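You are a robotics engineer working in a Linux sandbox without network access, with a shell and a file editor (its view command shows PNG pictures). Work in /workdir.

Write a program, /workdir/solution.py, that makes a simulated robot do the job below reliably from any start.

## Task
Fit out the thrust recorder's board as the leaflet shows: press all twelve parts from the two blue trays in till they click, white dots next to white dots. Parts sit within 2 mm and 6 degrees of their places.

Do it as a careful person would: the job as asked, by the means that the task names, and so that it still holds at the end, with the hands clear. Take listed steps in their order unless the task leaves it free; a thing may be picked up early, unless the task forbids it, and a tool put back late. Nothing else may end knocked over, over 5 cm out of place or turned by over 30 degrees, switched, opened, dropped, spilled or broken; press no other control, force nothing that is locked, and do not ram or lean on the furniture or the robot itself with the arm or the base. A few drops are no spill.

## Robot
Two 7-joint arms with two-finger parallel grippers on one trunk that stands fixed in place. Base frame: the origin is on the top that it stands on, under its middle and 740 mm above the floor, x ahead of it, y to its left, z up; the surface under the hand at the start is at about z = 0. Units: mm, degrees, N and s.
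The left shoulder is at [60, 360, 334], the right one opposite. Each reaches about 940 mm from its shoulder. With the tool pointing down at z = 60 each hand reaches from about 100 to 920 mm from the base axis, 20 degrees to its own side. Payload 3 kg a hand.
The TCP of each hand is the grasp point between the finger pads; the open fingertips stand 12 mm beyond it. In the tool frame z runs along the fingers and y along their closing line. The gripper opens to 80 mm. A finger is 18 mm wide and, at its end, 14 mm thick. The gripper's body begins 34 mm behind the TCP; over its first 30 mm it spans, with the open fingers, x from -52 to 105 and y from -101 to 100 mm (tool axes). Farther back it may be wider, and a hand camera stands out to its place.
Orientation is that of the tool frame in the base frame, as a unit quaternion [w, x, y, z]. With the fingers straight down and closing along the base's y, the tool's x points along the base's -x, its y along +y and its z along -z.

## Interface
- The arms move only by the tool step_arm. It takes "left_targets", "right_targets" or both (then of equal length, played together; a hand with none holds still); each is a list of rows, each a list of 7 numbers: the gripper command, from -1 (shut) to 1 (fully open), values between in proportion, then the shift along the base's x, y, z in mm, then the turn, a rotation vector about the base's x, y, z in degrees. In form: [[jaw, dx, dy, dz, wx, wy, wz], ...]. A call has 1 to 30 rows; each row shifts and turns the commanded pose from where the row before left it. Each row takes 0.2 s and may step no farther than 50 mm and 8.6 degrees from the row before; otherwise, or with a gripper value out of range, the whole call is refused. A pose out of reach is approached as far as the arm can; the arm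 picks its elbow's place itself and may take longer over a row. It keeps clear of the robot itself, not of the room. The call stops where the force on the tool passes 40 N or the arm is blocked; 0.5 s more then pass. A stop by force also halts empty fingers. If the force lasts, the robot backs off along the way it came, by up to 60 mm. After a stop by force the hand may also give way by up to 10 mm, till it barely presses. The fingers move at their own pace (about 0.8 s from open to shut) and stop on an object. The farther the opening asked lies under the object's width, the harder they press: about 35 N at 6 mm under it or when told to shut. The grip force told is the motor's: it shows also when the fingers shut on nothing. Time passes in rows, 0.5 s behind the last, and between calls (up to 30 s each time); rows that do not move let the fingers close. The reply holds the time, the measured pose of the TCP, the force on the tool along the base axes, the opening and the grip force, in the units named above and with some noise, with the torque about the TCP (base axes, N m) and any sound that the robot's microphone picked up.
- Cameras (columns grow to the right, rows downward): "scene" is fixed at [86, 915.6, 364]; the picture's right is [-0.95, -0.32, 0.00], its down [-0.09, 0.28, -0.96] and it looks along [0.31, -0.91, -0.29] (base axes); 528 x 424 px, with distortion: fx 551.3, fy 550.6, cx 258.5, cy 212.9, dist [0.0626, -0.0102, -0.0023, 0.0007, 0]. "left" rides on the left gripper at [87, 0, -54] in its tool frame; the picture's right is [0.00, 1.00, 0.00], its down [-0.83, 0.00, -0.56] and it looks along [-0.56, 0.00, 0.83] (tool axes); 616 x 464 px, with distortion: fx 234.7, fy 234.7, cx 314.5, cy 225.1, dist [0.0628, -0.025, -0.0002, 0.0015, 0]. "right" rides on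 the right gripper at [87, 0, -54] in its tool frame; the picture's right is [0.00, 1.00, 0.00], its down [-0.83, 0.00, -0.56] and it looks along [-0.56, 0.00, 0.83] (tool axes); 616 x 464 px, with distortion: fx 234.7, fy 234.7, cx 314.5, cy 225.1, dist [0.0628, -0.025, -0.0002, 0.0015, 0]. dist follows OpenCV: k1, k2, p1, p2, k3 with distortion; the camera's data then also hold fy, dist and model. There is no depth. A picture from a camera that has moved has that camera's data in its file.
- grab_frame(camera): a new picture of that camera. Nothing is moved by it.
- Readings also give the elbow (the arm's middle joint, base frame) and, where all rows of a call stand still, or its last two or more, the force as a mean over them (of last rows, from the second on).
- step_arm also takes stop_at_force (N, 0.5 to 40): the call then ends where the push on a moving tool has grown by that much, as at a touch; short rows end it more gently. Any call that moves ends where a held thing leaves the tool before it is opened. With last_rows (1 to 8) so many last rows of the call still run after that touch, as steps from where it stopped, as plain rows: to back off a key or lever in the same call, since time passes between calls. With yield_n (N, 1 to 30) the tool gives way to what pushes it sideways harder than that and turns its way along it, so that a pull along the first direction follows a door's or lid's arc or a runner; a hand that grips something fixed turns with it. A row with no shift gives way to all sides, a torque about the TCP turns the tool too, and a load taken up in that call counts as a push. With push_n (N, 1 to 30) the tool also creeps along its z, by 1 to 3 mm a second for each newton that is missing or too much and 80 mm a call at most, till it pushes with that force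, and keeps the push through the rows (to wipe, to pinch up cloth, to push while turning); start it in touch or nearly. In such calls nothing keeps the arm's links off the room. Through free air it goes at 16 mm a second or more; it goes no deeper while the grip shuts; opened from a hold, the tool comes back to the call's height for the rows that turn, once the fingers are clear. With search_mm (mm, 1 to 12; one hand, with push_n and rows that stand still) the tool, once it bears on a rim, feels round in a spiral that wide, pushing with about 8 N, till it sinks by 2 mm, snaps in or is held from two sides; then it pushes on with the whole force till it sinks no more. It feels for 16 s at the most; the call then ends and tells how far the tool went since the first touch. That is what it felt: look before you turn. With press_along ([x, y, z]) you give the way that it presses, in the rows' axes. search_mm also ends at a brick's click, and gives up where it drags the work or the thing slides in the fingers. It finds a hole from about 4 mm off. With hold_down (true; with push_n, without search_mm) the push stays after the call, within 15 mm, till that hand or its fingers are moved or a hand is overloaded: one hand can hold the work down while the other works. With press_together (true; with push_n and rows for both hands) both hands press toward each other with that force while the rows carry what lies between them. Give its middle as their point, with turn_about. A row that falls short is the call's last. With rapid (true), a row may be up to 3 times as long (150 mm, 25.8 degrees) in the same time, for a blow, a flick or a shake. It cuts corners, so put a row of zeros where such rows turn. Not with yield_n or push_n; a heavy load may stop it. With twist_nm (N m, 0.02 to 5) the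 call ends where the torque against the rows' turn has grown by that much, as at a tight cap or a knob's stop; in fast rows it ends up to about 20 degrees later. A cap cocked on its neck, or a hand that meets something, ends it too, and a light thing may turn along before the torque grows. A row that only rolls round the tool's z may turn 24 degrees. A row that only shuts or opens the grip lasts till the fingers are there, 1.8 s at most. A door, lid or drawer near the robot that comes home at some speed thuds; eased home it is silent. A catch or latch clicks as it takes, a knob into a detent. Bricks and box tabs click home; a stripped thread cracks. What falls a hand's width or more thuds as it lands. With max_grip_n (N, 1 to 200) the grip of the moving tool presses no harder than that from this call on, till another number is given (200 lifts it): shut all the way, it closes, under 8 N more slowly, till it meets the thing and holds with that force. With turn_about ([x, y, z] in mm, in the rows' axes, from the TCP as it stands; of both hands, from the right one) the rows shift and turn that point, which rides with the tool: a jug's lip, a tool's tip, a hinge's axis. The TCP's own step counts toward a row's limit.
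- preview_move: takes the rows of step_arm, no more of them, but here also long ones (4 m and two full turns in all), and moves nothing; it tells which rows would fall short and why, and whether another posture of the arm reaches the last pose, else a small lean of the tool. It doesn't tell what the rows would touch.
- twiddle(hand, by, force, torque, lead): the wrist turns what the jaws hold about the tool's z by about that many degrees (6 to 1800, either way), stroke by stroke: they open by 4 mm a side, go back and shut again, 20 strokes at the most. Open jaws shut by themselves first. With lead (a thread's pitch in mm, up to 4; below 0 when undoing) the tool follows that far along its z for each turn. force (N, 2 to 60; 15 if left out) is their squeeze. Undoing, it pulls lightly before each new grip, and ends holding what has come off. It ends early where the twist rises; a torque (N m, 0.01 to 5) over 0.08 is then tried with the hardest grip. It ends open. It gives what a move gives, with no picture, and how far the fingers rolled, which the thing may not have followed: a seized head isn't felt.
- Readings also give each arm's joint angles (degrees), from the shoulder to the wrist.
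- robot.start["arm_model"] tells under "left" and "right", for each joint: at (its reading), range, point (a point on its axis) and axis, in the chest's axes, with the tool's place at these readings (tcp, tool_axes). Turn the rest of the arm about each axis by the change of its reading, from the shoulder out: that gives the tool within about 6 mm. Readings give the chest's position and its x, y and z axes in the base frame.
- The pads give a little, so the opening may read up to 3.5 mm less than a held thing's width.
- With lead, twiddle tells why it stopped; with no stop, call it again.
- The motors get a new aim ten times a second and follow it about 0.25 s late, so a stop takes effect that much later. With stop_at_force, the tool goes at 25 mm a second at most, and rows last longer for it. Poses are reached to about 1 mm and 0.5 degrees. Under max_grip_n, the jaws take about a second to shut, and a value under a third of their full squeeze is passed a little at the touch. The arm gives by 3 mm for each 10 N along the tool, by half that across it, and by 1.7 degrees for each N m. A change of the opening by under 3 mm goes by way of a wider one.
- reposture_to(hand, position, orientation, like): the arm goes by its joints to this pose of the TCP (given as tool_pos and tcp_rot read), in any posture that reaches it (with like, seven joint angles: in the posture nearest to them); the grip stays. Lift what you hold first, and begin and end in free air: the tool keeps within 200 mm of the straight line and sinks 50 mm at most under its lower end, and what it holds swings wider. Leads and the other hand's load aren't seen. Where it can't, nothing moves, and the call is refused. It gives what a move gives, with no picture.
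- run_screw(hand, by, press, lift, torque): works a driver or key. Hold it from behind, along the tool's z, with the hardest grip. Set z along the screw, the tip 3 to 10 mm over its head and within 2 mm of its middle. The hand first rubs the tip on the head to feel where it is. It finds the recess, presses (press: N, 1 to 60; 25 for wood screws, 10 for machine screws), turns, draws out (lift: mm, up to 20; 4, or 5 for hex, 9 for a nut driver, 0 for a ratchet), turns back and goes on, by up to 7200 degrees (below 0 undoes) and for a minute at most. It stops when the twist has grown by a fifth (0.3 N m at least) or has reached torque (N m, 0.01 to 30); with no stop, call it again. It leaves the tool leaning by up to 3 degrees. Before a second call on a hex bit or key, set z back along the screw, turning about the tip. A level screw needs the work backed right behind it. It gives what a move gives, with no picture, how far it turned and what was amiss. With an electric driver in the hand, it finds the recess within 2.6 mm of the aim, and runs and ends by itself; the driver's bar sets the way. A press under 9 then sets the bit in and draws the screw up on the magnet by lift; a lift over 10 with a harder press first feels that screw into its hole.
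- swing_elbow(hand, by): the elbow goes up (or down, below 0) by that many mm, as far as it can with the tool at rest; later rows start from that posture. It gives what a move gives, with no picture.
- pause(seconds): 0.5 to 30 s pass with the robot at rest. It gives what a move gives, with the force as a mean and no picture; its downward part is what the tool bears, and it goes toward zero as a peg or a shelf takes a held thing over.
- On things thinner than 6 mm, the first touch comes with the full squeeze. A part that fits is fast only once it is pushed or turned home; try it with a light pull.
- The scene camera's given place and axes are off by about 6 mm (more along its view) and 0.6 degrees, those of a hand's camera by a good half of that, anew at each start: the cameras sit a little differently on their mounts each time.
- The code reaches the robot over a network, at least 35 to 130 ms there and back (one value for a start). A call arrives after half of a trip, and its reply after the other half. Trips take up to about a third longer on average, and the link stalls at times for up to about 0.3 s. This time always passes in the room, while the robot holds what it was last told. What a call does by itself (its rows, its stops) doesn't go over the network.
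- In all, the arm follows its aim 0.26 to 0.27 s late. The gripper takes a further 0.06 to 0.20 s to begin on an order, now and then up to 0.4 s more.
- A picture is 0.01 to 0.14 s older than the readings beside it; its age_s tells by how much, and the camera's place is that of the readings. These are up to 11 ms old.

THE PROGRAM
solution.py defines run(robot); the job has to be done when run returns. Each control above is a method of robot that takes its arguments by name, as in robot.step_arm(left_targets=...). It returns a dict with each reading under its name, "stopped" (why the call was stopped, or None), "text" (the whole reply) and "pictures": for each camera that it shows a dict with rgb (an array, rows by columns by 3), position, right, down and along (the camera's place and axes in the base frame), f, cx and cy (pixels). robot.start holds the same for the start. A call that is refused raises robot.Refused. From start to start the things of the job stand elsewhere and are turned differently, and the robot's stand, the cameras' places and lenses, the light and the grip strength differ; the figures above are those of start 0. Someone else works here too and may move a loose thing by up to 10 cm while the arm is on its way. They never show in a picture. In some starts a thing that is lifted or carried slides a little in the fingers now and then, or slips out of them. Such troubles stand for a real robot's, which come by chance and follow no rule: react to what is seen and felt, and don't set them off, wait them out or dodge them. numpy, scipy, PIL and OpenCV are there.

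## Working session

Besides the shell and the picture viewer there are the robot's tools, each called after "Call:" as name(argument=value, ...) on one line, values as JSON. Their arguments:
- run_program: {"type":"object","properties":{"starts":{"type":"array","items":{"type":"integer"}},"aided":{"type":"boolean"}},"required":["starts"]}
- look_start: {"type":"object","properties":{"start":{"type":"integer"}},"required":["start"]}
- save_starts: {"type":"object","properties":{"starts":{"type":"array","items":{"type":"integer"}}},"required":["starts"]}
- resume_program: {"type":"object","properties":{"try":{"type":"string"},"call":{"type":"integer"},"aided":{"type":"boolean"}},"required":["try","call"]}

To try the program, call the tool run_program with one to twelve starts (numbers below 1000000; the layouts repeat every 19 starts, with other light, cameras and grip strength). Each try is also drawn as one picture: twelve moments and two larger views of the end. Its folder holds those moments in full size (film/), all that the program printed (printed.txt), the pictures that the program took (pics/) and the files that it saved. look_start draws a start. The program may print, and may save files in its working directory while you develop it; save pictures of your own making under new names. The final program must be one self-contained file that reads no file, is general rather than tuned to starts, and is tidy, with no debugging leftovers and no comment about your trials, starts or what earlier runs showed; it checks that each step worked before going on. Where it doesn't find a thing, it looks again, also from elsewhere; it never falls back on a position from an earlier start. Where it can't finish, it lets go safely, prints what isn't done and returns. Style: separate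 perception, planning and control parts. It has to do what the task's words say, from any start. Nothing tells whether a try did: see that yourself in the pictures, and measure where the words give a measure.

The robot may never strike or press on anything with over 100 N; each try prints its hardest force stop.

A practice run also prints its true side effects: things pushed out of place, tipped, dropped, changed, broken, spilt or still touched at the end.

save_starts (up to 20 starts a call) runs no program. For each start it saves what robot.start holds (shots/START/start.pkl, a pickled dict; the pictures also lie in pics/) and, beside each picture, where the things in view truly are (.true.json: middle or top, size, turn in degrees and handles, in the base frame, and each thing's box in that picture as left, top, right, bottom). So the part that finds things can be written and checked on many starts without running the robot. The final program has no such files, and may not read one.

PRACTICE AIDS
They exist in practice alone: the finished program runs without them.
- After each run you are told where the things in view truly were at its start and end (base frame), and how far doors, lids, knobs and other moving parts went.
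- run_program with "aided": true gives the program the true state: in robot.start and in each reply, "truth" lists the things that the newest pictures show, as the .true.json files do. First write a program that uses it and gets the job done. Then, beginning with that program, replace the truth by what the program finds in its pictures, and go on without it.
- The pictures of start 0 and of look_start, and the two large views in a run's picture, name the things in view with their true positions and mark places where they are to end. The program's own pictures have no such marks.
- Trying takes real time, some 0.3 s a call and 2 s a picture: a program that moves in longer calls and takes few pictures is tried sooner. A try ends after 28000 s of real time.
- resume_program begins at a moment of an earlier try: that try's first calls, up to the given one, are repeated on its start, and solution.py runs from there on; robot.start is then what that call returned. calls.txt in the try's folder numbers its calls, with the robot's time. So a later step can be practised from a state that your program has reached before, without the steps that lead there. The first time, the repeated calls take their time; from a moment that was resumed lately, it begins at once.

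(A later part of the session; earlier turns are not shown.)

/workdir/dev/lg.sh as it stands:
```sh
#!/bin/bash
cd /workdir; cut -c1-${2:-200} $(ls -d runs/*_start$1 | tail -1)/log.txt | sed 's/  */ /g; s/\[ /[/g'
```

```bash
cd /workdir/dev; ./lg.sh 92 190 | awk '/===== CLOCK/{f=1} f' | head -90
```

```text
 353 ===== CLOCK t=467 cpu=109
 362 recognise 1v clock module [392.2 433.2 11.5] y-46 up[0. 0. 1.] low5.3 s5.2 m0.24 TRUE d[0.2 0.2 1.5] dyaw -0 tilt 0 
 368 recognise 2v clock module [392. 433.1 10.5] y-46 up[0. -0. 1.] low4.2 s5.0 m0.31 TRUE d[0. 0.1 0.5] dyaw 0 tilt 0 
 378 pick right [378.2 419.6 21.7] y-136 t45 in part [-0. -19.4 17.5] open 32 cost 7.0
 379 refit 1v [-0.3 -0.2 -0. -0.2] s4.5 TRUE d[-0.3 -0.1 0.4] dyaw 0 tilt 0 
 383 ease_in short -0.9 off [0.3 0.4 1.5] F [0.5 0.3 -0.3] 
 385 grip w 23.0/24.0 F [-0.2 -0.4 0.4] 
 389 stop ght hand): the held thing left the tool
 389 heard: thud
 389 !!! SETBACK in swing the clock module slipped out of the right hand
 392 make_safe done 
 426 follow_board True 0.42 [0.3 -0.2 -0. 0. ] 
 426 note_all leaflet [471. 79. 0.] trays [[311.0, -168.0], [315.0, 345.0]]
 ampl[355, 287] proc[256, 328] disp[258, 262] ampl[404, 32] knob[456, 64] disp[282, 253]? proc[235, 341]? proc[270, 307]? disp[235, 274]? cloc[354, 116] (11s)
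 426 ===== CLOCK t=549 cpu=128
 431 recognise 1v clock module [357.2 106.3 30.8] y6 up[0.1 0.9 0.4] low19.3 s0.7 m0.20 TRUE d[1.2 0.3 2.8] dyaw 0 tilt 66 
 437 recognise 2v None clock module [357. 106. 31.] 
 443 recognise 2v None clock module [357. 106. 31.] 
 449 recognise 2v clock module [357.1 108.2 25.8] y5 up[0.1 1. 0.2] low14.4 s1.0 m0.86 TRUE d[1.1 2.2 -2.2] dyaw -1 tilt 66 
 452 pick left [355.5 108. 46.8] y-85 t5 in part [0. 18.1 10.2] open 32 cost 4.0
 453 refit 3v [0.1 -0.3 0.2 0.1] s-1.0 TRUE d[1.2 1.8 0.6] dyaw -1 tilt 66 
 453 !!! SETBACK in confirm the clock module is no longer where it was
 458 make_safe done 
 491 follow_board True 0.43 [0.3 -0.4 -0.3 -0. ] 
 491 note_all leaflet [471. 74. 0.] trays [[310.0, -167.0], [315.0, 344.0]]
 rela[271, -45] ampl[355, 288] proc[256, 327] knob[376, -144] disp[258, 261] ampl[404, 32] knob[456, 62]? disp[282, 252]? proc[235, 341]? rela[256, -51]? disp[235, 273]? proc[277, 314]?
 491 ===== CLOCK t=635 cpu=154
 495 recognise 1v clock module [355.8 106.5 29.1] y6 up[-0. 0.9 0.3] low18.7 s1.7 m0.23 TRUE d[-0.2 0.5 1.1] dyaw 0 tilt 66 
 498 recognise 2v clock module [355.8 106.5 28.1] y6 up[-0. 0.9 0.3] low17.7 s1.0 m0.32 TRUE d[-0.2 0.5 0.1] dyaw -0 tilt 66 
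 507 pick left [355.6 108.4 39.6] y-84 t20 in part [0. 11. 8.3] open 32 cost 2.0
 508 refit 1v [-1.6 0.2 0. 0.4] s-1.4 TRUE d[-1.8 0.7 0.6] dyaw 0 tilt 66 
 508 !!! SETBACK in confirm the clock module is no longer where it was
 514 make_safe done 
 527 swing [2. -2. 0. 133. 1. 84. 2.] off [15. -0. -15. 0. -0. -0. 0.] 
 531 swing [-19. 1. 1. 129. -10. 83. -13.] off [25. -0. -25. 0. 0. -0. -1.] 
 549 follow_board True 0.43 [-0.4 -0. -0.3 0.1] 
 549 note_all leaflet [471. 72. 0.] trays [[310.0, -168.0], [314.0, 345.0]]
 rela[271, -45] ampl[355, 288] knob[374, -145] proc[254, 327] disp[258, 261] ampl[404, 32] knob[457, 63]? disp[282, 252]? proc[234, 341]? proc[276, 314]? rela[256, -39]? disp[235, 273]?
 549 ===== CLOCK t=707 cpu=174
 554 recognise 1v clock module [355.9 106.2 28.9] y6 up[-0. 0.9 0.3] low18.5 s1.6 m0.20 TRUE d[-0.1 0.2 0.9] dyaw 0 tilt 66 
 557 recognise 2v clock module [355.9 106.4 28.6] y6 up[-0. 0.9 0.3] low18.2 s1.1 m0.30 TRUE d[-0.1 0.4 0.6] dyaw -0 tilt 66 
 563 pick right [355.7 108.9 47.1] y-264 t8 in part [0. 18.1 10.2] open 32 cost 4.0
 564 refit 3v [-0. -0.2 -0.3 1.1] s1.9 TRUE d[0. 0.3 0.5] dyaw 1 tilt 66 
 567 ease_in short -0.9 off [-1.4 1.6 0.7] F [-0.3 0.8 0.2] 
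 569 grip w 23.0/24.0 F [0.6 -0.3 0.4] 
 576 fit_grip [-0.1 0.1 -0.5 0. 0.1 0.4] marks [425, -139] TRUE d[0.1 -0.3 -1.2] dyaw 1 tilt 87 
 578 stop row 7 (right hand): TOUCH
 580 put_down [190. 60. 12.] 
 580 ===== CLOCK t=758 cpu=182
 583 recognise 1v clock module [192. 57.8 6. ] y3 up[0.2 0.9 0.3] low-6.3 s1.1 m0.12 TRUE d[2. -1.2 -5. ] dyaw 1 tilt 90 
 586 recognise 2v None clock module [192. 58. 6.] 
 592 recognise 2v None clock module [192. 58. 6.] 
 599 recognise 2v clock module [189.6 57.3 10.4] y-175 up[0.1 1. 0.1] low-1.7 s0.8 m0.09 TRUE d[-0.4 -1.7 -0.6] dyaw -177 tilt 90 
 606 pick right [190.9 57.8 22.9] y-265 t11 in part [0. 11. 8.3] open 32 cost 2.0
 607 refit 3v [0.6 -0.6 -1.8 0.1] s0.2 TRUE d[0.2 -2.3 -1. ] dyaw -177 tilt 90 
 607 !!! SETBACK in confirm the clock module is no longer where it was
 613 make_safe done 
 646 follow_board True 0.43 [-0.2 0.1 0. -0.1] 
 646 note_all leaflet [471. 76. 0.] trays [[311.0, -168.0], [315.0, 345.0]]
 rela[270, -44] ampl[355, 289] proc[256, 328] knob[376, -145] disp[258, 262] ampl[404, 32] knob[456, 64]? disp[282, 253]? rela[284, -50]? proc[235, 341]? proc[277, 314]? disp[235, 274]?
 646 ===== CLOCK t=828 cpu=205
 650 recognise 1v clock module [195.4 57.2 4.9] y-175 up[-0.3 -0.9 0.2] low-8.8 s1.5 m1.00 TRUE d[5.4 -1.8 -6.1] dyaw -177 tilt 90 
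 656 recognise 2v None clock module [195. 57. 5.] 
 663 recognise 2v None clock module [195. 57. 5.] 
 666 recognise 2v None clock module [195. 57. 5.] 
 701 follow_board True 0.46 [-0. 0.3 -0.3 -0. ] 
 701 note_all leaflet [471. 74. 0.] trays [[310.0, -167.0], [315.0, 344.0]]
 rela[271, -46] ampl[355, 289] proc[256, 328] disp[258, 262] knob[376, -145] ampl[404, 32] knob[456, 62]? disp[282, 253]? proc[235, 341]? rela[256, -40]? proc[270, 307]? disp[235, 274]?
 705 recognise 1v clock module [194. 59.1 6.1] y-176 up[-0.3 -1. 0.1] low-7.4 s2.3 m0.63 TRUE d[4. 0.1 -4.9] dyaw -178 tilt 90 
 711 recognise 2v None clock module [194. 59. 6.] 
 717 recognise 2v None clock module [194. 59. 6.] 
 720 recognise 2v None clock module [194. 59. 6.] 
 720 !!! SETBACK in find no clock module is to be seen
 724 make_safe done 
 752 swing [2. -2. 0. 133. 1. 84. 2.] off [15. -0. -15. 0. -0. -0. 0.] 
 756 swing [-19. 1. 1. 129. -10. 83. -13.] off [24. 0. -24. 0. 0. -0. -1.] 
 759 follow_board True 0.41 [0.2 -0.3 -0. -0. ] 
 759 note_all leaflet [471. 74. 0.] trays [[310.0, -167.0], [315.0, 344.0]]
 rela[271, -44] ampl[355, 289] proc[256, 328] disp[258, 262] knob[376, -145] ampl[404, 32] knob[457, 64]? disp[282, 253]? proc[235, 341]? rela[254, -44]? proc[277, 314]? disp[235, 274]?
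 759 ===== CLOCK t=966 cpu=247
 764 recognise 1v clock module [191.4 57.5 5.6] y2 up[0.1 1. 0.2] low-6.0 s2.8 m0.30 TRUE d[1.4 -1.5 -5.4] dyaw -0 tilt 90 
 770 recognise 2v None clock module [191. 57. 6.] 
 777 recognise 2v None clock module [191. 57. 6.] 
 780 swing [34. 1. 33. 159. -2. 20. 69.] off [22. -0. -22. -0. 1. 0. -0.] 
 783 recognise 2v None clock module [191. 57. 6.] 
 818 follow_board True 0.43 [-0. -0.1 -0.3 0.1] 
 818 note_all leaflet [471. 77. 0.] trays [[310.0, -167.0], [315.0, 344.0]]
 rela[271, -45] ampl[355, 288] proc[256, 327] disp[258, 261] knob[376, -145] ampl[404, 32] knob[457, 63]? disp[282, 252]? proc[235, 341]? rela[256, -39]? proc[277, 314]? disp[235, 273]?
 822 recognise 1v clock module [190.6 57. 7.6] y-177 up[0.1 1. 0.2] low-3.8 s0.9 m0.18 TRUE d[0.6 -2. -3.4] dyaw -179 tilt 90 
 828 recognise 2v clock module [191.7 59.1 10.7] y-178 up[-0.1 -1. 0.1] low-1.3 s2.6 m0.04 TRUE d[1.7 0.1 -0.3] dyaw -180 tilt 90 
```

```bash
cd /workdir; for d in runs/020_*; do echo $d $(stat -c %y $d/log.txt | cut -c12-19) $(stat -c %w $d | cut -c12-19) $(tail -1 $d/calls.txt | cut -c1-40) pics $(ls $d/pics | wc -l) $(grep -o 'cpu=[0-9]*' $d/log.txt | tail -1); done; ls runs/020_start86; nproc; cat dev/replay.py dev/pics.py dev/t_calls.py
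```

```text
runs/020_start78 02:48:08 02:15:00 829 1073.6 s reposture_to pics 230 cpu=215
runs/020_start79 02:31:24 02:15:20 331 461.1 s reposture_to pics 94 cpu=99
runs/020_start80 02:38:34 02:14:59 524 766.2 s reposture_to pics 182 cpu=173
runs/020_start82 02:35:33 02:14:32 499 672.3 s reposture_to pics 152 cpu=180
runs/020_start85 03:04:21 02:14:57 1383 1879.6 s step_arm pics 436 cpu=503
runs/020_start86 04:11:46 02:14:31 2518 3714.1 s step_arm pics 882 cpu=1135
runs/020_start87 02:39:18 02:15:00 583 782.3 s reposture_to pics 148 cpu=144
runs/020_start88 02:34:27 02:14:31 460 656.4 s reposture_to pics 118 cpu=119
runs/020_start89 02:33:22 02:15:22 386 532.1 s reposture_to pics 116 cpu=116
runs/020_start90 03:07:46 02:14:31 1256 1903.6 s step_arm pics 500 cpu=785
runs/020_start91 02:39:27 02:15:24 575 786.2 s reposture_to pics 162 cpu=149
runs/020_start92 02:57:18 02:15:19 1176 1508.2 s step_arm pics 406 cpu=386
calls.txt
film
film.png
log.txt
pics
printed.txt
rec.pkl
solution.py
2
"""replay(run, upto) re-runs the present code on a recorded try; gives the Fitter at that call."""
import lib
lib.REPLAY=True
exec(compile(open('/workdir/dev/z_log.py').read(),'z_log','exec'),lib.__dict__)
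from lib import *
class _S: n=0; truth=[]; t=0
lib.SPY=_S(); lib.LOG=open(os.devnull,'w')
class Done(BaseException): pass
def records(run):
    R=[]
    with open(run+'/rec.pkl','rb') as f:
        while True:
            try: R.append(pickle.load(f))
            except EOFError: return R
def unpack(r): return {**r,'pictures':{c:{**p,'rgb':cv2.imdecode(p['rgb'],1)} for c,p in r['pictures'].items()}}
def rundir(s): return s if '/' in str(s) else sorted(glob.glob(f'/workdir/runs/*_start{s}'))[-1]
class Fake:
    class Refused(Exception): pass
    def __init__(s,run,upto): s.R=records(rundir(run)); s.start=unpack(s.R[0][2]); s.i=0; s.upto=upto
    def __getattr__(s,n):
        def f(**k):
            s.i+=1
            if s.i>s.upto or s.i>=len(s.R): raise Done
            if s.R[s.i][0]!=n: print('DIVERGED at',s.i,n,s.R[s.i][0]); raise Done
            r=s.R[s.i][2]
            if isinstance(r,str): raise s.Refused(r)
            return unpack(r)
        return f
def replay(run,upto=10**9,quiet=True):
    lib.SPY=Spy(Fake(run,upto)); f=Fitter(lib.SPY)
    if not quiet: lib.LOG=sys.stdout
    try: f.work()
    except Done: pass
    return f
def grabbed(run,mount):
    """all views of a recorded run, by call number"""
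    R=records(rundir(run)); st=unpack(R[0][2]); V={}; rd=dict(st)
    class Rb:
        start=st
        def grab_frame(s,camera): return s.r
    rb=Rb(); A={h:Arm(rb,h,rd) for h in SHOULDERS}
    for h in A: A[h].mount=mount[h]
    class Lazy(dict):
        def __missing__(s,n):
            k=n
            while R[k][0]!='step_arm': k-=1
            rd.update(R[k][2]); rb.r=unpack(R[n][2]); v=A[R[n][1]['camera']].look(); v.truth=rb.r.get('truth'); v.width=A[v.hand].width; return v
    return Lazy(),R
def logged(run):
    import re
    L=[l for l in open(rundir(run)+'/log.txt') if ' calibrate ' in l]; R=records(rundir(run)); M={}; B={}
    for l in L:
        a=[np.array(x.split(),float) for x in re.findall(r'\[([^\]]*)\]',l)]; n=int(l.split()[0])
        while R[n][0]!='grab_frame': n-=1
        h=R[n][1]['camera']; M[h]=Pose(a[0],rot(a[1])); B[h]=Pose(a[2],rot(Z*float(l.split(']')[-1].split()[0])))
    return M,B
from replay import *
R=records(rundir(sys.argv[1]))
crop=[int(v) for v in os.environ.get('CROP','0,464,0,616').split(',')]; sc=float(os.environ.get('SC',.7)); ims=[]
for n in sys.argv[2:]:
    k=int(n)
    while R[k][0]!='grab_frame': k-=1
    im=list(unpack(R[k][2])['pictures'].values())[0]['rgb'][crop[0]:crop[1],crop[2]:crop[3]][::-1,::-1,::-1]
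    im=cv2.resize(im,None,fx=sc,fy=sc,interpolation=cv2.INTER_CUBIC if sc>1 else cv2.INTER_AREA); cv2.putText(im,str(k),(3,14),0,.5,(255,255,255),1); ims.append(im)
tile(ims,min(len(ims),max(1,1700//ims[0].shape[1])))
from replay import *
np.set_printoptions(precision=0,suppress=True,linewidth=220)
def pose(r,h): return Pose(r[h+'_tool_pos'],Rotation.from_quat(np.roll(r[h+'_tcp_rot'],-1)).as_matrix())
R=records(rundir(sys.argv[1])); a,b=int(sys.argv[2]),int(sys.argv[3])
for i in range(a,b+1):
    n,k,r=R[i]; h=k.get('hand') or k.get('camera') or [x for x in k if 'targets' in x][0][:-8]
    s=f'{i} {n[:7]} {h[0]} '
    if n=='reposture_to': s+=f"to {np.array(k['position'])} like {np.array(k['like'])} "
    if n in('step_arm','preview_move'): rows=np.array(k[h+'_targets']); s+=f"{len(rows)}r sum {rows[:,1:].sum(0)} jaw {(rows[-1,0]+1)*40:.0f} "
    if isinstance(r,str): s+='REFUSED'
    elif n=='preview_move': s+='ok' if 'every row' in r['text'] else r['text'][-260:]
    elif n!='grab_frame':
        p=pose(r,h); s+=f"-> {p.p} y{yaw_of(p):.0f} t{angle_between(-p.R[:,2],Z):.0f} q {np.array(r[h+'_joint angles'])} w{r[h+'_gripper_width']:.1f} F{np.array(r[h+'_ft_force'])} {(r['stopped'] or '')[:60]} "+' '.join(l for l in r['text'].split('\n') if l.startswith('heard'))
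    print(s.replace('  ',' ').replace('  ',' '))
```

```bash
cd /workdir; cat src/g_survey.py
```

```text
# ======================================================================================================================
# Perception: the whole table
# ======================================================================================================================

LOOKALIKES = (  # the kinds that look alike from afar, their colours, and how many parts of them there are
    ((DISPLAY,), ('teal',), 1), ((PROCESSOR,), ('blue',), 1), ((CLOCK,), ('purple',), 1), ((CURRENT,), ('red',), 1),
    ((AMPLIFIER, PLUG), ('green',), 4), ((RELAY,), ('orange',), 1), ((FUSE,), ('yellow',), 1),
    ((KNOB, BUZZER), ('cap', 'black'), 2))


def disc(radius):
    kernel = cv2.getStructuringElement(cv2.MORPH_ELLIPSE, (2 * int(radius) + 1,) * 2).astype(np.float32)
    return kernel / kernel.sum()


def shrink(mask, radius):
    return ~grow(~mask, radius)


def blobs(mask, least):
    """The connected pieces of a mask that have at least so many pixels, the largest first."""
    _, labels, stats, _ = cv2.connectedComponentsWithStats(mask.astype(np.uint8))
    areas = stats[1:, cv2.CC_STAT_AREA]
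    return [labels == k + 1 for k in np.argsort(-areas) if areas[k] >= least]


class Overview:
    """Views of the whole table from above, laid out on one chart."""

    def __init__(self, views, board):
        self.board, self.levels = board, {}
        self.views = [in_plain_light(view, view.outline(BOARD_BASE, board)) for view in views]
        self.chart = Chart([10, board.p[1] - 850], [680, board.p[1] + 850], 1.5)
        self.wood, self.tray = ([PAINTS[name].likelihood(view.rgb) for view in self.views] for name in ('wood', 'tray'))

    def layers(self, images, z):
        """An image for each view, projected on a level; and for each how much it counts, more when seen from above."""
        if z not in self.levels:
            grid = self.chart.grid(z)
            self.levels[z] = ([view.project(grid).astype(np.float32) for view in self.views], np.float32(
                [view.sees(grid) * (view.camera.p[2] / np.linalg.norm(grid - view.camera.p, axis=2)) ** 10
                 for view in self.views]))
        maps, weights = self.levels[z]
        return np.array([cv2.remap(np.float32(image), pixels, None, cv2.INTER_LINEAR)
                         for image, pixels in zip(images, maps)]), weights

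    def merged(self, images, z):
        layers, weights = self.layers(images, z)
        return (layers * weights).sum(0) / (weights.sum(0) + 1e-9)

    def covered_by(self, shape, pose, z):
        return self.merged([view.outline(shape, pose) for view in self.views], z) > .15

    def footprint(self, shape, pose):
        mask = np.zeros(self.chart.size, np.uint8)
        for low, high in zip(shape.low, shape.high):
            corners = pose(rectangle((low + high) / 2, X * (high - low) / 2, Y * (high - low) / 2))
            cv2.fillConvexPoly(mask, np.round(self.chart.pixels(corners)).astype(np.int32), 1)
        return mask > 0

    def find_trays(self):
        mask = self.merged([tray > wood + .5 for tray, wood in zip(self.tray, self.wood)], 10) > .5
        trays = []
        for blob in blobs(grow(shrink(shrink(grow(mask, 3), 3), 12), 12), 10000)[:2]:
            middle, _, yaw = cv2.minAreaRect(np.argwhere(blob)[:, ::-1].astype(np.float32))
            pose = Pose(self.chart.places(middle), rot(Z * yaw))
            near = sorted(self.views, key=lambda view: norm(view.camera.p - pose.p))[:2]
            trays.append(align([Patch(view, TRAY, pose) for view in near], pose, np.array([5, 5, .1, .01, .01, 2]),
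                               (2., 2., 1., 1., 0., 0.)))
        return trays

    def find_leaflet(self):
        """The middle of the leaflet's lower edge: where a white strip of its width borders on something else."""
        colours = [np.moveaxis(view.rgb, -1, 0) for view in self.views]
        white = self.merged([(.61 * red < blue) & (blue < 1.1 * red) & (green > .4) for red, green, blue in colours], 0)
        half = int(LEAFLET_WIDTH / 2 / self.chart.pitch)
        pattern = np.zeros((2 * half + 41, 161), np.float32)
        pattern[8:-8, 74:90] = -1
        pattern[20:-20, 80:90] = 1
        found = []
        for yaw in np.arange(-25, 25.1, .5):
            turned = cv2.warpAffine(pattern, cv2.getRotationMatrix2D((80, half + 20), -yaw, 1), pattern.shape[::-1])
            _, score, _, corner = cv2.minMaxLoc(cv2.matchTemplate(np.pad(white, ((0, 0), (0, 70))), turned, cv2.TM_CCORR))
            found.append((score, Pose(self.chart.places(np.add(corner, (79.5, half + 20))), rot(Z * yaw))))
        return max(found, key=first)[1]

    def find_table(self):
        """Between which y the table is seen."""
        rows = np.flatnonzero((self.merged([wood > .3 for wood in self.wood], 0) > .5).sum(1) > 60)
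        return self.chart.low[1] + self.chart.pitch * rows[[0, -1]]

    def find_clutter(self, known):
        """Where bulky things stand that are none of the known ones; and the same with their thin ends."""
        strange = (self.merged([wood < .3 for wood in self.wood], 0) > .4) & ~known
        strange = shrink(grow(strange, 2), 2)
        bulk = grow(shrink(strange, 12), 12)
        whole = bulk
        for _ in range(12):
            whole = grow(whole, 2) & strange
        return bulk, whole

    def find_parts(self, weight, known, seated):
        """For each group of lookalikes, the places where one may lie: (evidence, kinds, place, is among the likeliest).

        `weight` tells for each place how likely a loose part is there.
        """
        clues = [Evidence(Patch(view, DECK, Pose(view.camera.p * FLAT[:3]), 1000), known) for view in self.views]
        in_the_open = cv2.filter2D(self.merged([clue.ground > .3 for clue in clues], 10), -1, disc(22))
        weight = weight * np.clip(4 * in_the_open - 1.8, 0, 1) * np.clip(10 * self.levels[10][1].sum(0), 0, 1)
        found, free = [], weight > 0
        for kinds, colours, count in LOOKALIKES:
            count -= sum(socket.kind in kinds for socket in seated)
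            if count <= 0:
                continue
            evidence = self.merged([np.clip(np.max([clue.of(name) for name in colours], axis=0), 0, 4) for clue in clues], 10)
            radius = max(kind.radius for kind in kinds) / self.chart.pitch
            inner, wide = (cv2.filter2D(evidence * free, -1, disc(share * radius)) for share in (.85, 1.8))
            score = np.float32(blur(inner - wide, 2.) * weight * free)
            for rank in range(count + 3):
                _, strength, _, pixel = cv2.minMaxLoc(score)
                distance = np.hypot(*(np.indices(score.shape) - np.reshape(pixel[::-1], (2, 1, 1))))
                score[distance < radius] = 0
                free &= (distance > .9 * radius) | (rank >= count)
                found.append((strength, kinds, self.chart.places(pixel, 10), rank < count))
        return found

    def find_stands(self, tray):
        """Which slotted stands a tray has, and how they are turned: the choice that lies on the darkest places."""
        dark = self.merged([np.clip(1 - view.rgb[..., 2] / PAINTS['tray'].colour[2], 0, .3) for view in self.views], 10)
        choices = [(stands, tray @ Pose(R=rot(Z * turn))) for stands in TRAY_STANDS for turn in (0, 90)]

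        def darkness(choice):
            under = self.footprint(*choice)
            return dark[under].mean() - dark[grow(under, 7) & ~grow(under, 4)].mean()

        return max(choices, key=darkness)
```

```bash
cd /workdir/dev; export OMP_NUM_THREADS=1; python3 t_calls.py 90 98 128 | grep grab | cut -c1-20 | tr '\n' ' '; SC=.55 python3 pics.py 90 $(python3 t_calls.py 90 98 128 | grep grab | cut -d' ' -f1)
```

```text
101 grab_fr l  105 grab_fr l  109 grab_fr l  113 grab_fr l  120 grab_fr r  124 grab_fr r  128 grab_fr r  
```

View /workdir/dev/v.png

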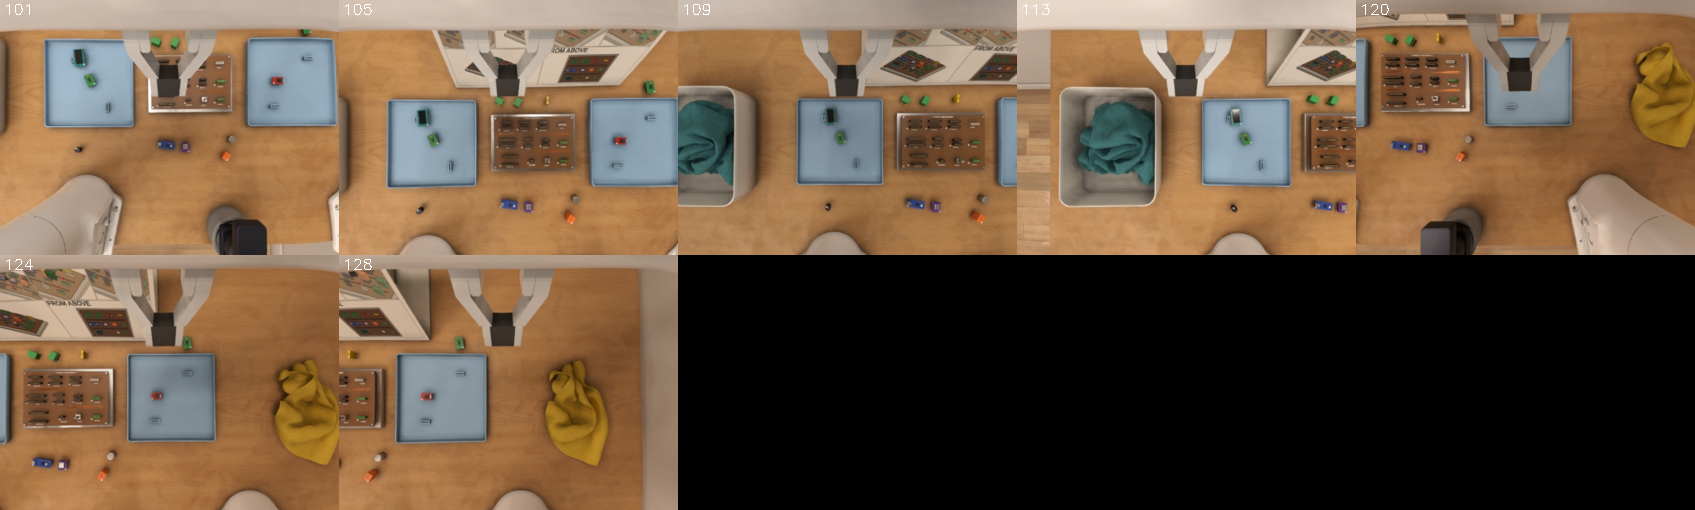

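```bash
cd /workdir; cat src/d_view.py
```

```text
# ======================================================================================================================
# Perception: pictures, and fitting shapes to them
# ======================================================================================================================

def blur(image, sigma):
    return cv2.GaussianBlur(image, (0, 0), sigma, borderType=cv2.BORDER_REPLICATE).reshape(image.shape)


def grow(mask, radius):
    kernel = cv2.getStructuringElement(cv2.MORPH_ELLIPSE, (2 * radius + 1, 2 * radius + 1))
    return cv2.dilate(mask.astype(np.uint8), kernel) > 0


def fill_in(image, known):
    """The image with its unknown pixels replaced by the nearby known ones."""
    weight = known.astype(np.float32)[..., None]
    both = np.concatenate([image * weight, weight], axis=2)
    size = (both.shape[1], both.shape[0])
    wide = cv2.resize(blur(cv2.resize(both, None, fx=.25, fy=.25, interpolation=cv2.INTER_AREA), 2.), size)
    mix = blur(both, 1.5) + 3e-3 * wide + 1e-6 * both.mean((0, 1))
    return mix[..., :3] / np.maximum(mix[..., 3:], 1e-12)


def camera_of(picture):
    u, _, vt = np.linalg.svd(np.array([picture['right'], picture['down'], picture['along']], float).T)
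    return Pose(picture['position'], u @ vt)


class View:
    """A hand's picture freed of lens distortion. `eye` is the camera's pose on the tool, `clear` the usable pixels."""

    lens_maps = {}

    def __init__(self, picture, hand, tool, eye):
        self.hand, self.tool, self.camera = hand, tool, tool @ eye
        self.focal = np.array([picture['f'], picture.get('fy', picture['f'])])
        self.centre = np.array([picture['cx'], picture['cy']])
        self.size = picture['rgb'].shape[:2]
        lens = (*self.focal, *self.centre, *picture.get('dist', np.zeros(5)), *self.size)
        if lens not in self.lens_maps:
            matrix = np.array([[lens[0], 0, lens[2]], [0, lens[1], lens[3]], [0, 0, 1]])
            self.lens_maps[lens] = cv2.initUndistortRectifyMap(matrix, np.array(lens[4:9]), None, matrix,
                                                               self.size[::-1], cv2.CV_32FC1)
        across, down = self.lens_maps[lens]
        self.rgb = cv2.remap(np.ascontiguousarray(picture['rgb']), across, down, cv2.INTER_CUBIC,
                             borderMode=cv2.BORDER_REPLICATE).astype(np.float32) / 255
        self.clear = self.whole = (across > 1) & (across < self.size[1] - 2) & (down > 1) & (down < self.size[0] - 2)

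    def mounted(self, eye):
        """The same view, with the camera at another place on the tool."""
        view = copy.copy(self)
        view.camera = self.tool @ eye
        return view

    def without(self, shape, pose):
        """The same view, with a shape masked out."""
        view = copy.copy(self)
        view.clear = self.clear & ~grow(self.outline(shape, pose), 4)
        return view

    def unmasked(self):
        view = copy.copy(self)
        view.clear = self.whole
        return view

    def depth(self, points):
        return (np.asarray(points, float) - self.camera.p) @ self.camera.R[:, 2]

    def project(self, points):
        local = (np.asarray(points, float) - self.camera.p) @ self.camera.R
        return local[..., :2] / np.maximum(local[..., 2:], 1.) * self.focal + self.centre

    def rays(self, pixels):
        """Directions through the pixels, scaled to a depth of one."""
        flat = (np.asarray(pixels, float) - self.centre) / self.focal
        return np.concatenate([flat, np.ones(flat.shape[:-1] + (1,))], axis=-1) @ self.camera.R.T

    def on_level(self, pixels, z):
        rays = self.rays(pixels)
        return self.camera.p + rays * ((z - self.camera.p[2]) / np.minimum(rays[..., 2:], -1e-3))

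    def sees(self, points):
        """Which of the points fall on usable pixels."""
        u, v = np.moveaxis(np.round(self.project(points)).astype(int), -1, 0)
        inside = (self.depth(points) > 20) & (u >= 0) & (u < self.size[1]) & (v >= 0) & (v < self.size[0])
        return inside & self.clear[np.clip(v, 0, self.size[0] - 1), np.clip(u, 0, self.size[1] - 1)]

    def outline(self, shape, pose):
        """The pixels that a shape covers."""
        mask = np.zeros(self.size, np.uint8)
        for low, high in zip(shape.low, shape.high):
            corners = pose(list(itertools.product(*zip(low, high))))
            corners = corners[self.depth(corners) > 5]
            if len(corners) > 2:
                pixels = np.clip(self.project(corners), -9000, 9000)
                cv2.fillConvexPoly(mask, cv2.convexHull(np.round(pixels).astype(np.int32)), 1)
        return mask > 0


class Patch:
    """The piece of a view round one shape. It compares the picture with a drawing of the shape at a given pose."""

    SOFTNESS = .85
    OUTLIER = .07

    def __init__(self, view, shape, pose, margin=12, hidden=None):
        self.view, self.shape = view, shape
        corners = pose(shape.box)
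        pixels = view.project(corners)
        self.origin = np.maximum(np.floor(pixels.min(0)) - margin, 0).astype(int)
        end = np.minimum(np.ceil(pixels.max(0)) + margin, view.size[::-1]).astype(int)
        self.usable = bool(view.depth(corners).min() > 20 and (end - self.origin).min() > min(margin, 12) + 4)
        if self.usable:
            self.window = np.s_[self.origin[1]:end[1], self.origin[0]:end[0]]
            self.image = view.rgb[self.window]
            self.clear = view.clear[self.window] & (True if hidden is None else ~hidden[self.window])
            self.size = self.clear.shape
            self.usable = self.clear.mean() > .15

    def draw(self, pose, fine=1):
        pixels = self.view.project(pose(self.shape.corners)) - self.origin
        return self.shape.draw(pixels, pose.inv()(self.view.camera.p), self.size, fine)

    def cover(self, pose, fine=4):
        """The shades that are in view, and for each how much of each pixel it covers."""
        canvas = self.draw(pose, fine)
        rows, columns = np.nonzero(canvas)
        numbers = canvas[rows, columns]
        shades = np.flatnonzero(np.bincount(numbers, minlength=1))
        cells = ((rows // fine) * self.size[1] + columns // fine) * len(shades) + np.searchsorted(shades, numbers)
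        counts = np.bincount(cells, minlength=self.clear.size * len(shades))
        return shades - 1, counts.reshape(*self.size, len(shades)).astype(np.float32) / fine ** 2

    def compare(self, pose, coarse=0., fine=4):
        """Paints the drawing in the colours that suit the picture best; gives what is left over and the edges."""
        shades, cover = self.cover(pose, fine)
        if not len(shades):
            return None
        behind = fill_in(self.image, self.clear & ~grow(cover.sum(2) > .2, 2 + int(coarse)))
        image = blur(self.image, coarse) if coarse else self.image
        cover = blur(cover, np.hypot(self.SOFTNESS, coarse))
        alpha = cover.sum(2)
        used = (alpha > .01) & ~grow(~self.clear, 1 + int(coarse))
        weights, own = cover[used], (image - (1 - alpha[..., None]) * behind)[used]
        mean = (weights.T @ image[used] + 1e-3) / (weights.sum(0)[:, None] + 2e-3)
        colours = np.linalg.solve(weights.T @ weights + .2 * np.eye(len(shades)), weights.T @ own + .2 * mean)
        painted = cover @ np.clip(colours, 0, 1).astype(np.float32)
        edges = [np.gradient(painted, axis=k)[used] - np.gradient(alpha, axis=k)[used][:, None] * behind[used]
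                 for k in (1, 0)]
        return used, own - painted[used], edges

    def blotchiness(self, pose):
        """How unevenly the faces of the drawing are coloured in the picture. What lies behind the shape doesn't count."""
        cover = blur(self.cover(pose, 3)[1], self.SOFTNESS)
        inside = cover.sum(2) > .9
        weights, own = cover[inside], np.log(self.image[inside] + .1)
        colours = np.linalg.solve(weights.T @ weights + .05 * np.eye(weights.shape[1]),
                                  weights.T @ own + .05 * own.mean(0))
        return float(np.log1p(((own - weights @ colours) ** 2).sum(1) / .1 ** 2).mean())

    def surface(self, pose, rays):
        """Roughly where rays meet the shape, or pass it: their first points on the boxes round its solids."""
        eye, local = pose.inv()(self.view.camera.p), rays @ pose.R
        bulky = np.argsort(-np.prod(self.shape.high - self.shape.low, axis=1))[:4]
        steps = 1 / np.where(abs(local) < 1e-6, 1e-6, local)[:, None]
        one, two = (self.shape.low[bulky] - eye) * steps, (self.shape.high[bulky] - eye) * steps
        enter, leave = np.minimum(one, two).max(2), np.maximum(one, two).min(2)
        miss = np.maximum(enter - leave, 0)
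        best = np.argmin(enter + 100 * miss, axis=1)
        depth = np.take_along_axis(enter - miss / 2, best[:, None], 1)
        span = self.view.depth(pose(self.shape.box))
        return self.view.camera.p + rays * np.clip(depth, span.min(), span.max())

    def equations(self, pose, coarse=0.):
        """Normal equations for the twist of the shape that would make the drawing match the picture better."""
        compared = self.compare(pose, coarse, 2 if coarse else 4)
        if compared is None:
            return np.zeros((6, 6)), np.zeros(6)
        used, rest, (du, dv) = compared
        sharp = (du ** 2 + dv ** 2).sum(1) > 1e-4 / (1 + coarse) ** 2
        rest, du, dv = rest[sharp], du[sharp], dv[sharp]
        pixels = np.argwhere(used)[sharp, ::-1] + self.origin
        view = self.view
        points = self.surface(pose, view.rays(pixels))
        flat, axes = (pixels - view.centre) / view.focal, view.camera.R.T
        flows = [(axes[k] - flat[:, k:k + 1] * axes[2]) * (view.focal[k] / view.depth(points))[:, None] for k in (0, 1)]
        flows = [np.c_[flow, np.radians(np.cross(points - pose.p, flow))] for flow in flows]
        slopes = -(du[:, :, None] * flows[0][:, None] + dv[:, :, None] * flows[1][:, None])
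        trust = 1 / np.sqrt(1 + (rest ** 2).sum(1) / self.OUTLIER ** 2) / .1 ** 2
        weighted = (slopes * trust[:, None, None]).reshape(-1, 6)
        return weighted.T @ slopes.reshape(-1, 6), weighted.T @ rest.ravel()

    def guarded_equations(self, pose, coarse=0.):
        """The same, allowing for the shape being a little untrue: above all, one view says little about distance."""
        matrix, pull = self.equations(pose, coarse)
        middle = pose(self.shape.middle)
        ray, doubt, lever = middle - self.view.camera.p, np.diag([.1] * 3 + [1.] * 3) ** 2, np.eye(6)
        doubt[:3, :3] += np.outer(ray, ray) * .025 ** 2
        lever[:3, 3:] = np.radians(skew(middle - pose.p))
        damping = np.linalg.inv(np.eye(6) + matrix @ lever @ doubt @ lever.T)
        return damping @ matrix, damping @ pull


COARSE_TO_FINE = (2., 2., 2., 1., 1., 0., 0., 0., 0.)
FINE = (1., 0., 0., 0.)
FLAT = np.array([1, 1, 0, 0, 0, 1.])


def align(patches, pose, slack, steps=COARSE_TO_FINE, axes=np.eye(3)):
    """Moves a pose till its drawings match the patches. Slack is how far it may be off, along and about the axes."""
    frame = np.kron(np.eye(2), axes)
    stiffness = frame @ np.diag(1 / np.maximum(slack, 1e-3) ** 2) @ frame.T
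    start = pose
    for coarse in steps:
        sums = [patch.guarded_equations(pose, coarse) for patch in patches if patch.usable]
        matrix = stiffness + sum(s[0] for s in sums)
        step = np.linalg.solve(matrix, stiffness @ pose.twist_to(start) + sum(s[1] for s in sums))
        pose = pose.nudged(1.3 * step / max(1, norm(step[:3]) / 2, norm(step[3:]) / 8))
    return pose
```

```bash
cd /workdir; cat src/f_parts.py; sed -n '/^def in_plain_light/,/^def /p' src/e_board.py | head -40
```

```text
# ======================================================================================================================
# Perception: a close look at a part
# ======================================================================================================================

def in_plain_light(view, hidden):
    """A view as it would be in even light, judged by the table and the trays where they are not hidden."""
    red, green, blue = np.moveaxis(view.rgb + 1e-3, -1, 0)
    wood = (1.1 * green < red) & (red < 1.6 * green) & (.45 * green < blue) & (blue < .85 * green)
    tray = (1.2 * red < blue) & (blue < 1.9 * red) & (1.1 * red < green) & (1.04 * green < blue)
    weight = (((wood | tray) & view.clear & ~hidden) + 1e-4).astype(np.float32)
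    level = green / np.where(tray, PAINTS['tray'].colour[1], PAINTS['wood'].colour[1]).astype(np.float32)
    sums = cv2.resize(np.dstack([level * weight, weight]), None, fx=.125, fy=.125, interpolation=cv2.INTER_AREA)
    sums = blur(sums, 3.) + .03 * blur(sums, 12.)
    plain = copy.copy(view)
    plain.rgb = view.rgb / cv2.resize(sums[..., 0] / sums[..., 1], view.size[::-1])[..., None]
    return plain


def rests(kind):
    """The ways in which a part may lie, each with how unlikely it is: on its pins, a side, an end or its head."""
    upright, head = (np.eye(3), 0.), (rot(X * 180), 1.)
    if kind.is_flat:
        return [upright, head] + [(rot(X * 70 * sign), 2.) for sign in (1, -1)]
    if kind.is_round:
        return [upright, head, (rot(X * 90), .5)] + [(rot(X * 37 * sign), 1.) for sign in (1, -1) if kind is BUZZER]
    signs = (1, -1) if kind.key == 360 else (1,)
    return [upright, head] + [(rot(axis * 90 * sign), odds) for axis, odds in ((X, 0.), (Y, 1.)) for sign in signs]


def lowest(kind, pose):
    """The height of a part's lowest point."""
    return float(pose(kind.shape.corners)[:, 2].min())


class Evidence:
    """For the pixels of a patch, how much better each material explains them than what is known to be there."""

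    FLOOR = .3

    def __init__(self, patch, known):
        self.patch, self.view, self.maps = patch, patch.view, {}
        self.ground = sum(PAINTS[name].likelihood(patch.image) for name in ('wood', 'tray')) / 2
        for shape, pose in known:
            for material, mask in self.masks(shape, pose).items():
                near = grow(mask, 2)
                self.ground[near] = np.maximum(self.ground[near], PAINTS[material].likelihood(patch.image[near]))

    def masks(self, shape, pose):
        """For each material of a shape, the pixels that it covers."""
        if self.view.depth(pose(shape.box)).min() < 20:
            return {}
        self.patch.shape = shape
        names = sorted(set(shape.materials))
        canvas = np.array([0] + [names.index(name) + 1 for name in shape.materials], np.uint8)[self.patch.draw(pose)]
        seen = np.flatnonzero(np.bincount(canvas.ravel()))
        return {names[number - 1]: canvas == number for number in seen if number}

    def of(self, material):
        if material not in self.maps:
            odds = (PAINTS[material].likelihood(self.patch.image) + self.FLOOR) / (self.ground + self.FLOOR)
            self.maps[material] = (np.log(odds) * self.patch.clear * (material != 'pin')).astype(np.float32)
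        return self.maps[material]

    def scores(self, shape, pose, reach):
        """The evidence for a shape at a pose, for each shift of its drawing by up to so many pixels."""
        total = np.zeros((2 * reach + 1,) * 2, np.float32)
        for material, mask in self.masks(shape, pose).items():
            x, y, width, height = cv2.boundingRect(mask.astype(np.uint8))
            field = np.pad(self.of(material), reach)[y:y + height + 2 * reach, x:x + width + 2 * reach]
            total += cv2.matchTemplate(field, mask[y:y + height, x:x + width].astype(np.float32), cv2.TM_CCORR)
        return total

    def marks(self, kind, pose):
        """The evidence for white dots and dark holes, in light or shade: how they differ from the face round them."""
        masks, total = self.masks(kind.shape, pose), 0.
        for material, measure in (('dot', self.patch.image.min(2) + .03), ('hole', 1 / (self.patch.image.max(2) + .03))):
            if material in masks and kind.colour in masks:
                mark = masks[material] & self.patch.clear
                ring = masks[kind.colour] & grow(mark, 3) & ~grow(mark, 1)
                if ring.any():
                    total += float(np.clip(np.log(measure[mark] / np.median(measure[ring])) / .04 - 3, -5, 10).sum())
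        return total

    def comb(self, shape, pose):
        """The evidence for a few pins, which mirror all colours: how they stand out from the gaps between them."""
        pins, *gaps = (self.masks(shape, pose @ Pose(shift * X)).get('pin') for shift in (0, 2.55, -2.55))
        if pins is None or any(gap is None for gap in gaps):
            return 0.
        step = self.patch.image[pins].mean(0) - np.mean([self.patch.image[gap].mean(0) for gap in gaps], axis=0)
        return float(pins.sum() * min(norm(step) / .02, 8))

    def details(self, kind, pose):
        """The evidence for those small things that tell which way round a part is."""
        return self.marks(kind, pose) + (kind in (PLUG, BUZZER) and self.comb(kind.shape, pose))


def gather(views, place, radius, known):
    """The evidence round a place in each of the views that show it."""
    room = Shape([block('', 0, 0, 2 * radius, 2 * radius, -14, 18)])
    return [Evidence(patch, known) for patch in (Patch(view, room, Pose(place), 4) for view in views) if patch.usable]


def weigh(clues, kind, pose):
    """The evidence for a part at a pose: in all, and for each pixel that it covers."""
    layers = [clue.of(material)[mask & clue.patch.clear] for clue in clues
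              for material, mask in clue.masks(kind.shape, pose).items()]
    total = float(sum(layer.sum() for layer in layers))
    return total + sum(clue.details(kind, pose) for clue in clues), total / max(sum(layer.size for layer in layers), 100)


def fit_part(kind, views, pose, slack, steps=COARSE_TO_FINE, axes=np.eye(3)):
    return align([Patch(view, kind.shape, pose) for view in views], pose, np.array(slack, float), steps, axes)


def rough_poses(kind, clues, place, floor, reach):
    """For every way of lying and every turn, the best place near the given one; the likeliest first."""
    shape, span = kind.shape, np.arange(-reach, reach + .1, .7)
    offsets = np.stack(np.meshgrid(span, span, [0, 2, 4, 6.5, 9, 12]), -1).reshape(-1, 3)
    guesses = []
    for rest, odds in rests(kind):
        middle = np.array([*place[:2], floor - lowest(kind, Pose(-rest @ shape.middle, rest))])
        shifts = [np.round(clue.view.project(middle + offsets) - clue.view.project(middle)).astype(int) for clue in clues]
        for yaw in range(0, kind.key if abs(rest[2, 2]) > .5 else 360, 12):
            turn = rot(Z * yaw) @ rest
            pose, total = Pose(middle - turn @ shape.middle, turn), 0
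            for clue, shift in zip(clues, shifts):
                most = abs(shift).max()
                total = total + clue.scores(shape, pose, most)[shift[:, 1] + most, shift[:, 0] + most]
            guesses.append((total.max() * (1 - .03 * odds), odds, pose.shifted(offsets[total.argmax()])))
    return sorted(guesses, key=first, reverse=True)


def likely_starts(kind, clues, place, floor, reach):
    """The few likeliest rough poses that are quite unlike each other, with how unlikely each way of lying is."""
    starts = []
    for _, odds, pose in rough_poses(kind, clues, place, floor, reach):
        if len(starts) < 6 - 2 * kind.is_round and all(kind.turn_of_outline(pose, other) > 35 for _, other in starts):
            starts.append((odds, pose))
    if kind.is_round:
        odds, pose = starts[0]
        starts.append((odds, pose @ Pose(2 * kind.body.mean(0), rot(X * 180))))
    return starts


def best_roll(kind, clues, pose):
    """The turn about its own axis that brings a part's dot and pins to where the views show them."""
    return max((Pose(R=rot(Z * roll)) for roll in range(0, kind.key, 10 if kind.is_round else 180)),
               key=lambda turn: sum(clue.details(kind, pose @ turn) for clue in clues))


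Finding = collections.namedtuple('Finding', 'kind pose strength margin')


def recognise(kinds, views, place, floor, known, reach=7):
    """Which of the kinds lies near a place, and how, by views in plain light. None if none of them does.

    The finding's strength is its evidence for each pixel, its margin the share by which it beats any other reading.
    """
    clues = gather(views, [*place[:2], floor + 10], max(kind.radius for kind in kinds) + reach, known)
    if len(clues) < min(len(views), 2):
        return None
    found = []
    for kind in kinds:
        for odds, pose in likely_starts(kind, clues, place, floor, reach):
            pose = fit_part(kind, views, pose, [4, 4, 3, .1, .1, 8], (2., 1., 1., 0., 0., 0.))
            if kind is BUZZER:
                pose = pose @ best_roll(kind, clues, pose)
            found.append((weigh(clues, kind, pose)[0] * (1 - .03 * odds), odds, kind, pose))
    for _, odds, kind, pose in sorted(found, key=first, reverse=True)[:3]:
        tilted = fit_part(kind, views, pose, [4, 4, 4, 15, 15, 8])
        if norm(pose.twist_to(tilted)[3:5]) > 7 + 8 * kind.is_round:
            found.append((weigh(clues, kind, tilted)[0] * (.98 - .03 * odds), odds, kind, tilted))
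    evidence, _, kind, pose = max(found, key=first)
    rival = max([0] + [one[0] for one in found if one[2] is not kind or kind.turn_of_outline(one[3], pose) > 45])
    pose = fit_part(kind, views, pose, [4, 4, 3, .1, .1, 30], FINE)
    strength = min(weigh([clue], kind, pose)[1] for clue in clues)
    return Finding(kind, pose, strength, 1 - rival / evidence) if strength > .6 else None


def refit(kind, views, pose, known, slack):
    """A part's pose by new views, given a close one; and the strength of the evidence for it in the last view."""
    pose = fit_part(kind, views, pose, slack)
    return pose, weigh(gather(views[-1:], pose(kind.shape.middle), kind.radius + 3, known), kind, pose)[1]


def slid_to_fit(kind, views, pose, direction, reach):
    """A pose slid along a direction to where the views show the part. Fingers beside the part don't mislead this."""
    patches = [patch for patch in (Patch(view, kind.shape, pose, 28) for view in views) if patch.usable]
    clues = gather(views, pose(kind.shape.middle), kind.radius + reach, ()) if kind is BUZZER else []

    def misfit(slide):
        slid = pose.shifted(slide * direction)
        return (sum(patch.blotchiness(slid) + .02 * abs(slide) for patch in patches)
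                - .4 * sum(weigh([clue], kind, slid)[1] for clue in clues))

    return pose.shifted(direction * min(sorted(np.arange(-reach, reach + .1, .5), key=abs), key=misfit))


def spun_to_fit(kind, view, pose):
    """A round part's pose, turned toward where a view shows its dot. Seen aslant, the dot tells most on the near side."""
    clues = gather([view], pose(kind.shape.middle), kind.radius + 3, ())
    evidence, spin = max((sum(clue.marks(kind, pose @ Pose(R=rot(Z * spin))) for clue in clues) - abs(spin), spin)
                         for spin in range(-48, 49, 8))
    if evidence < 150:
        return pose
    found = fit_part(kind, [view], pose @ Pose(R=rot(Z * spin)), [.5, .5, .05, .1, .1, 15], (0.,) * 6, pose.R)
    spin = heading(pose.R.T @ found.R[:, 0])
    doubt = 1.8 + min(2, angle_between(BUZZER_DOT, pose.inv()(view.camera.p) * FLAT[:3]) / 45)
    return pose @ Pose(R=rot(Z * spin * (1 if abs(spin) > 2 * doubt else 4 / (4 + doubt ** 2))))


def fit_grip(view, kind, grip, side, is_sideways):
    """A held part's pose in the tool's frame, given the one it had and the side that it is held from.

    One view tells little about distance, so the part is taken to have slid only up or down, or else only sideways.
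    """
    pose = view.tool @ grip
    up, line = pose.R @ side, view.tool.R[:, 1]
    axes = np.array([np.cross(line, up), line, up]).T
    way, slack = (axes[:, 0], [1, 1, .1]) if is_sideways else (up, [.1, 1, 1])
    pose = fit_part(kind, [view], slid_to_fit(kind, [view], pose, way, 6), slack + [.3, .3, 1], (0.,) * 4, axes)
    return view.tool.inv() @ (spun_to_fit(kind, view, pose) if kind is BUZZER and side[2] > .7 else pose)


def fit_offered(kind, givers_view, views, pose):
    """A part that one hand holds out, by that hand's view and the other's views of its top.

    Gives its pose, the turn about its axis that puts its dot right, and the evidence for that dot.
    """
    pose = slid_to_fit(kind, views, pose, unit(pose(kind.shape.middle) - givers_view.camera.p), 6)
    pose = fit_part(kind, [givers_view] + views, pose, [2, 2, 2, 1.5, 1.5, 1.5], (1., 1., 0., 0., 0., 0.))
    clues = gather(views, pose(kind.shape.middle), kind.radius + 3, ())
    facing = best_roll(kind, clues, pose)
    if kind.is_round:
        facing = pose.inv() @ fit_part(kind, views, pose @ facing, [.01, .01, .01, .01, .01, 10], FINE, pose.R)
    return pose, facing, sum(clue.marks(kind, pose @ facing) for clue in clues)
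```

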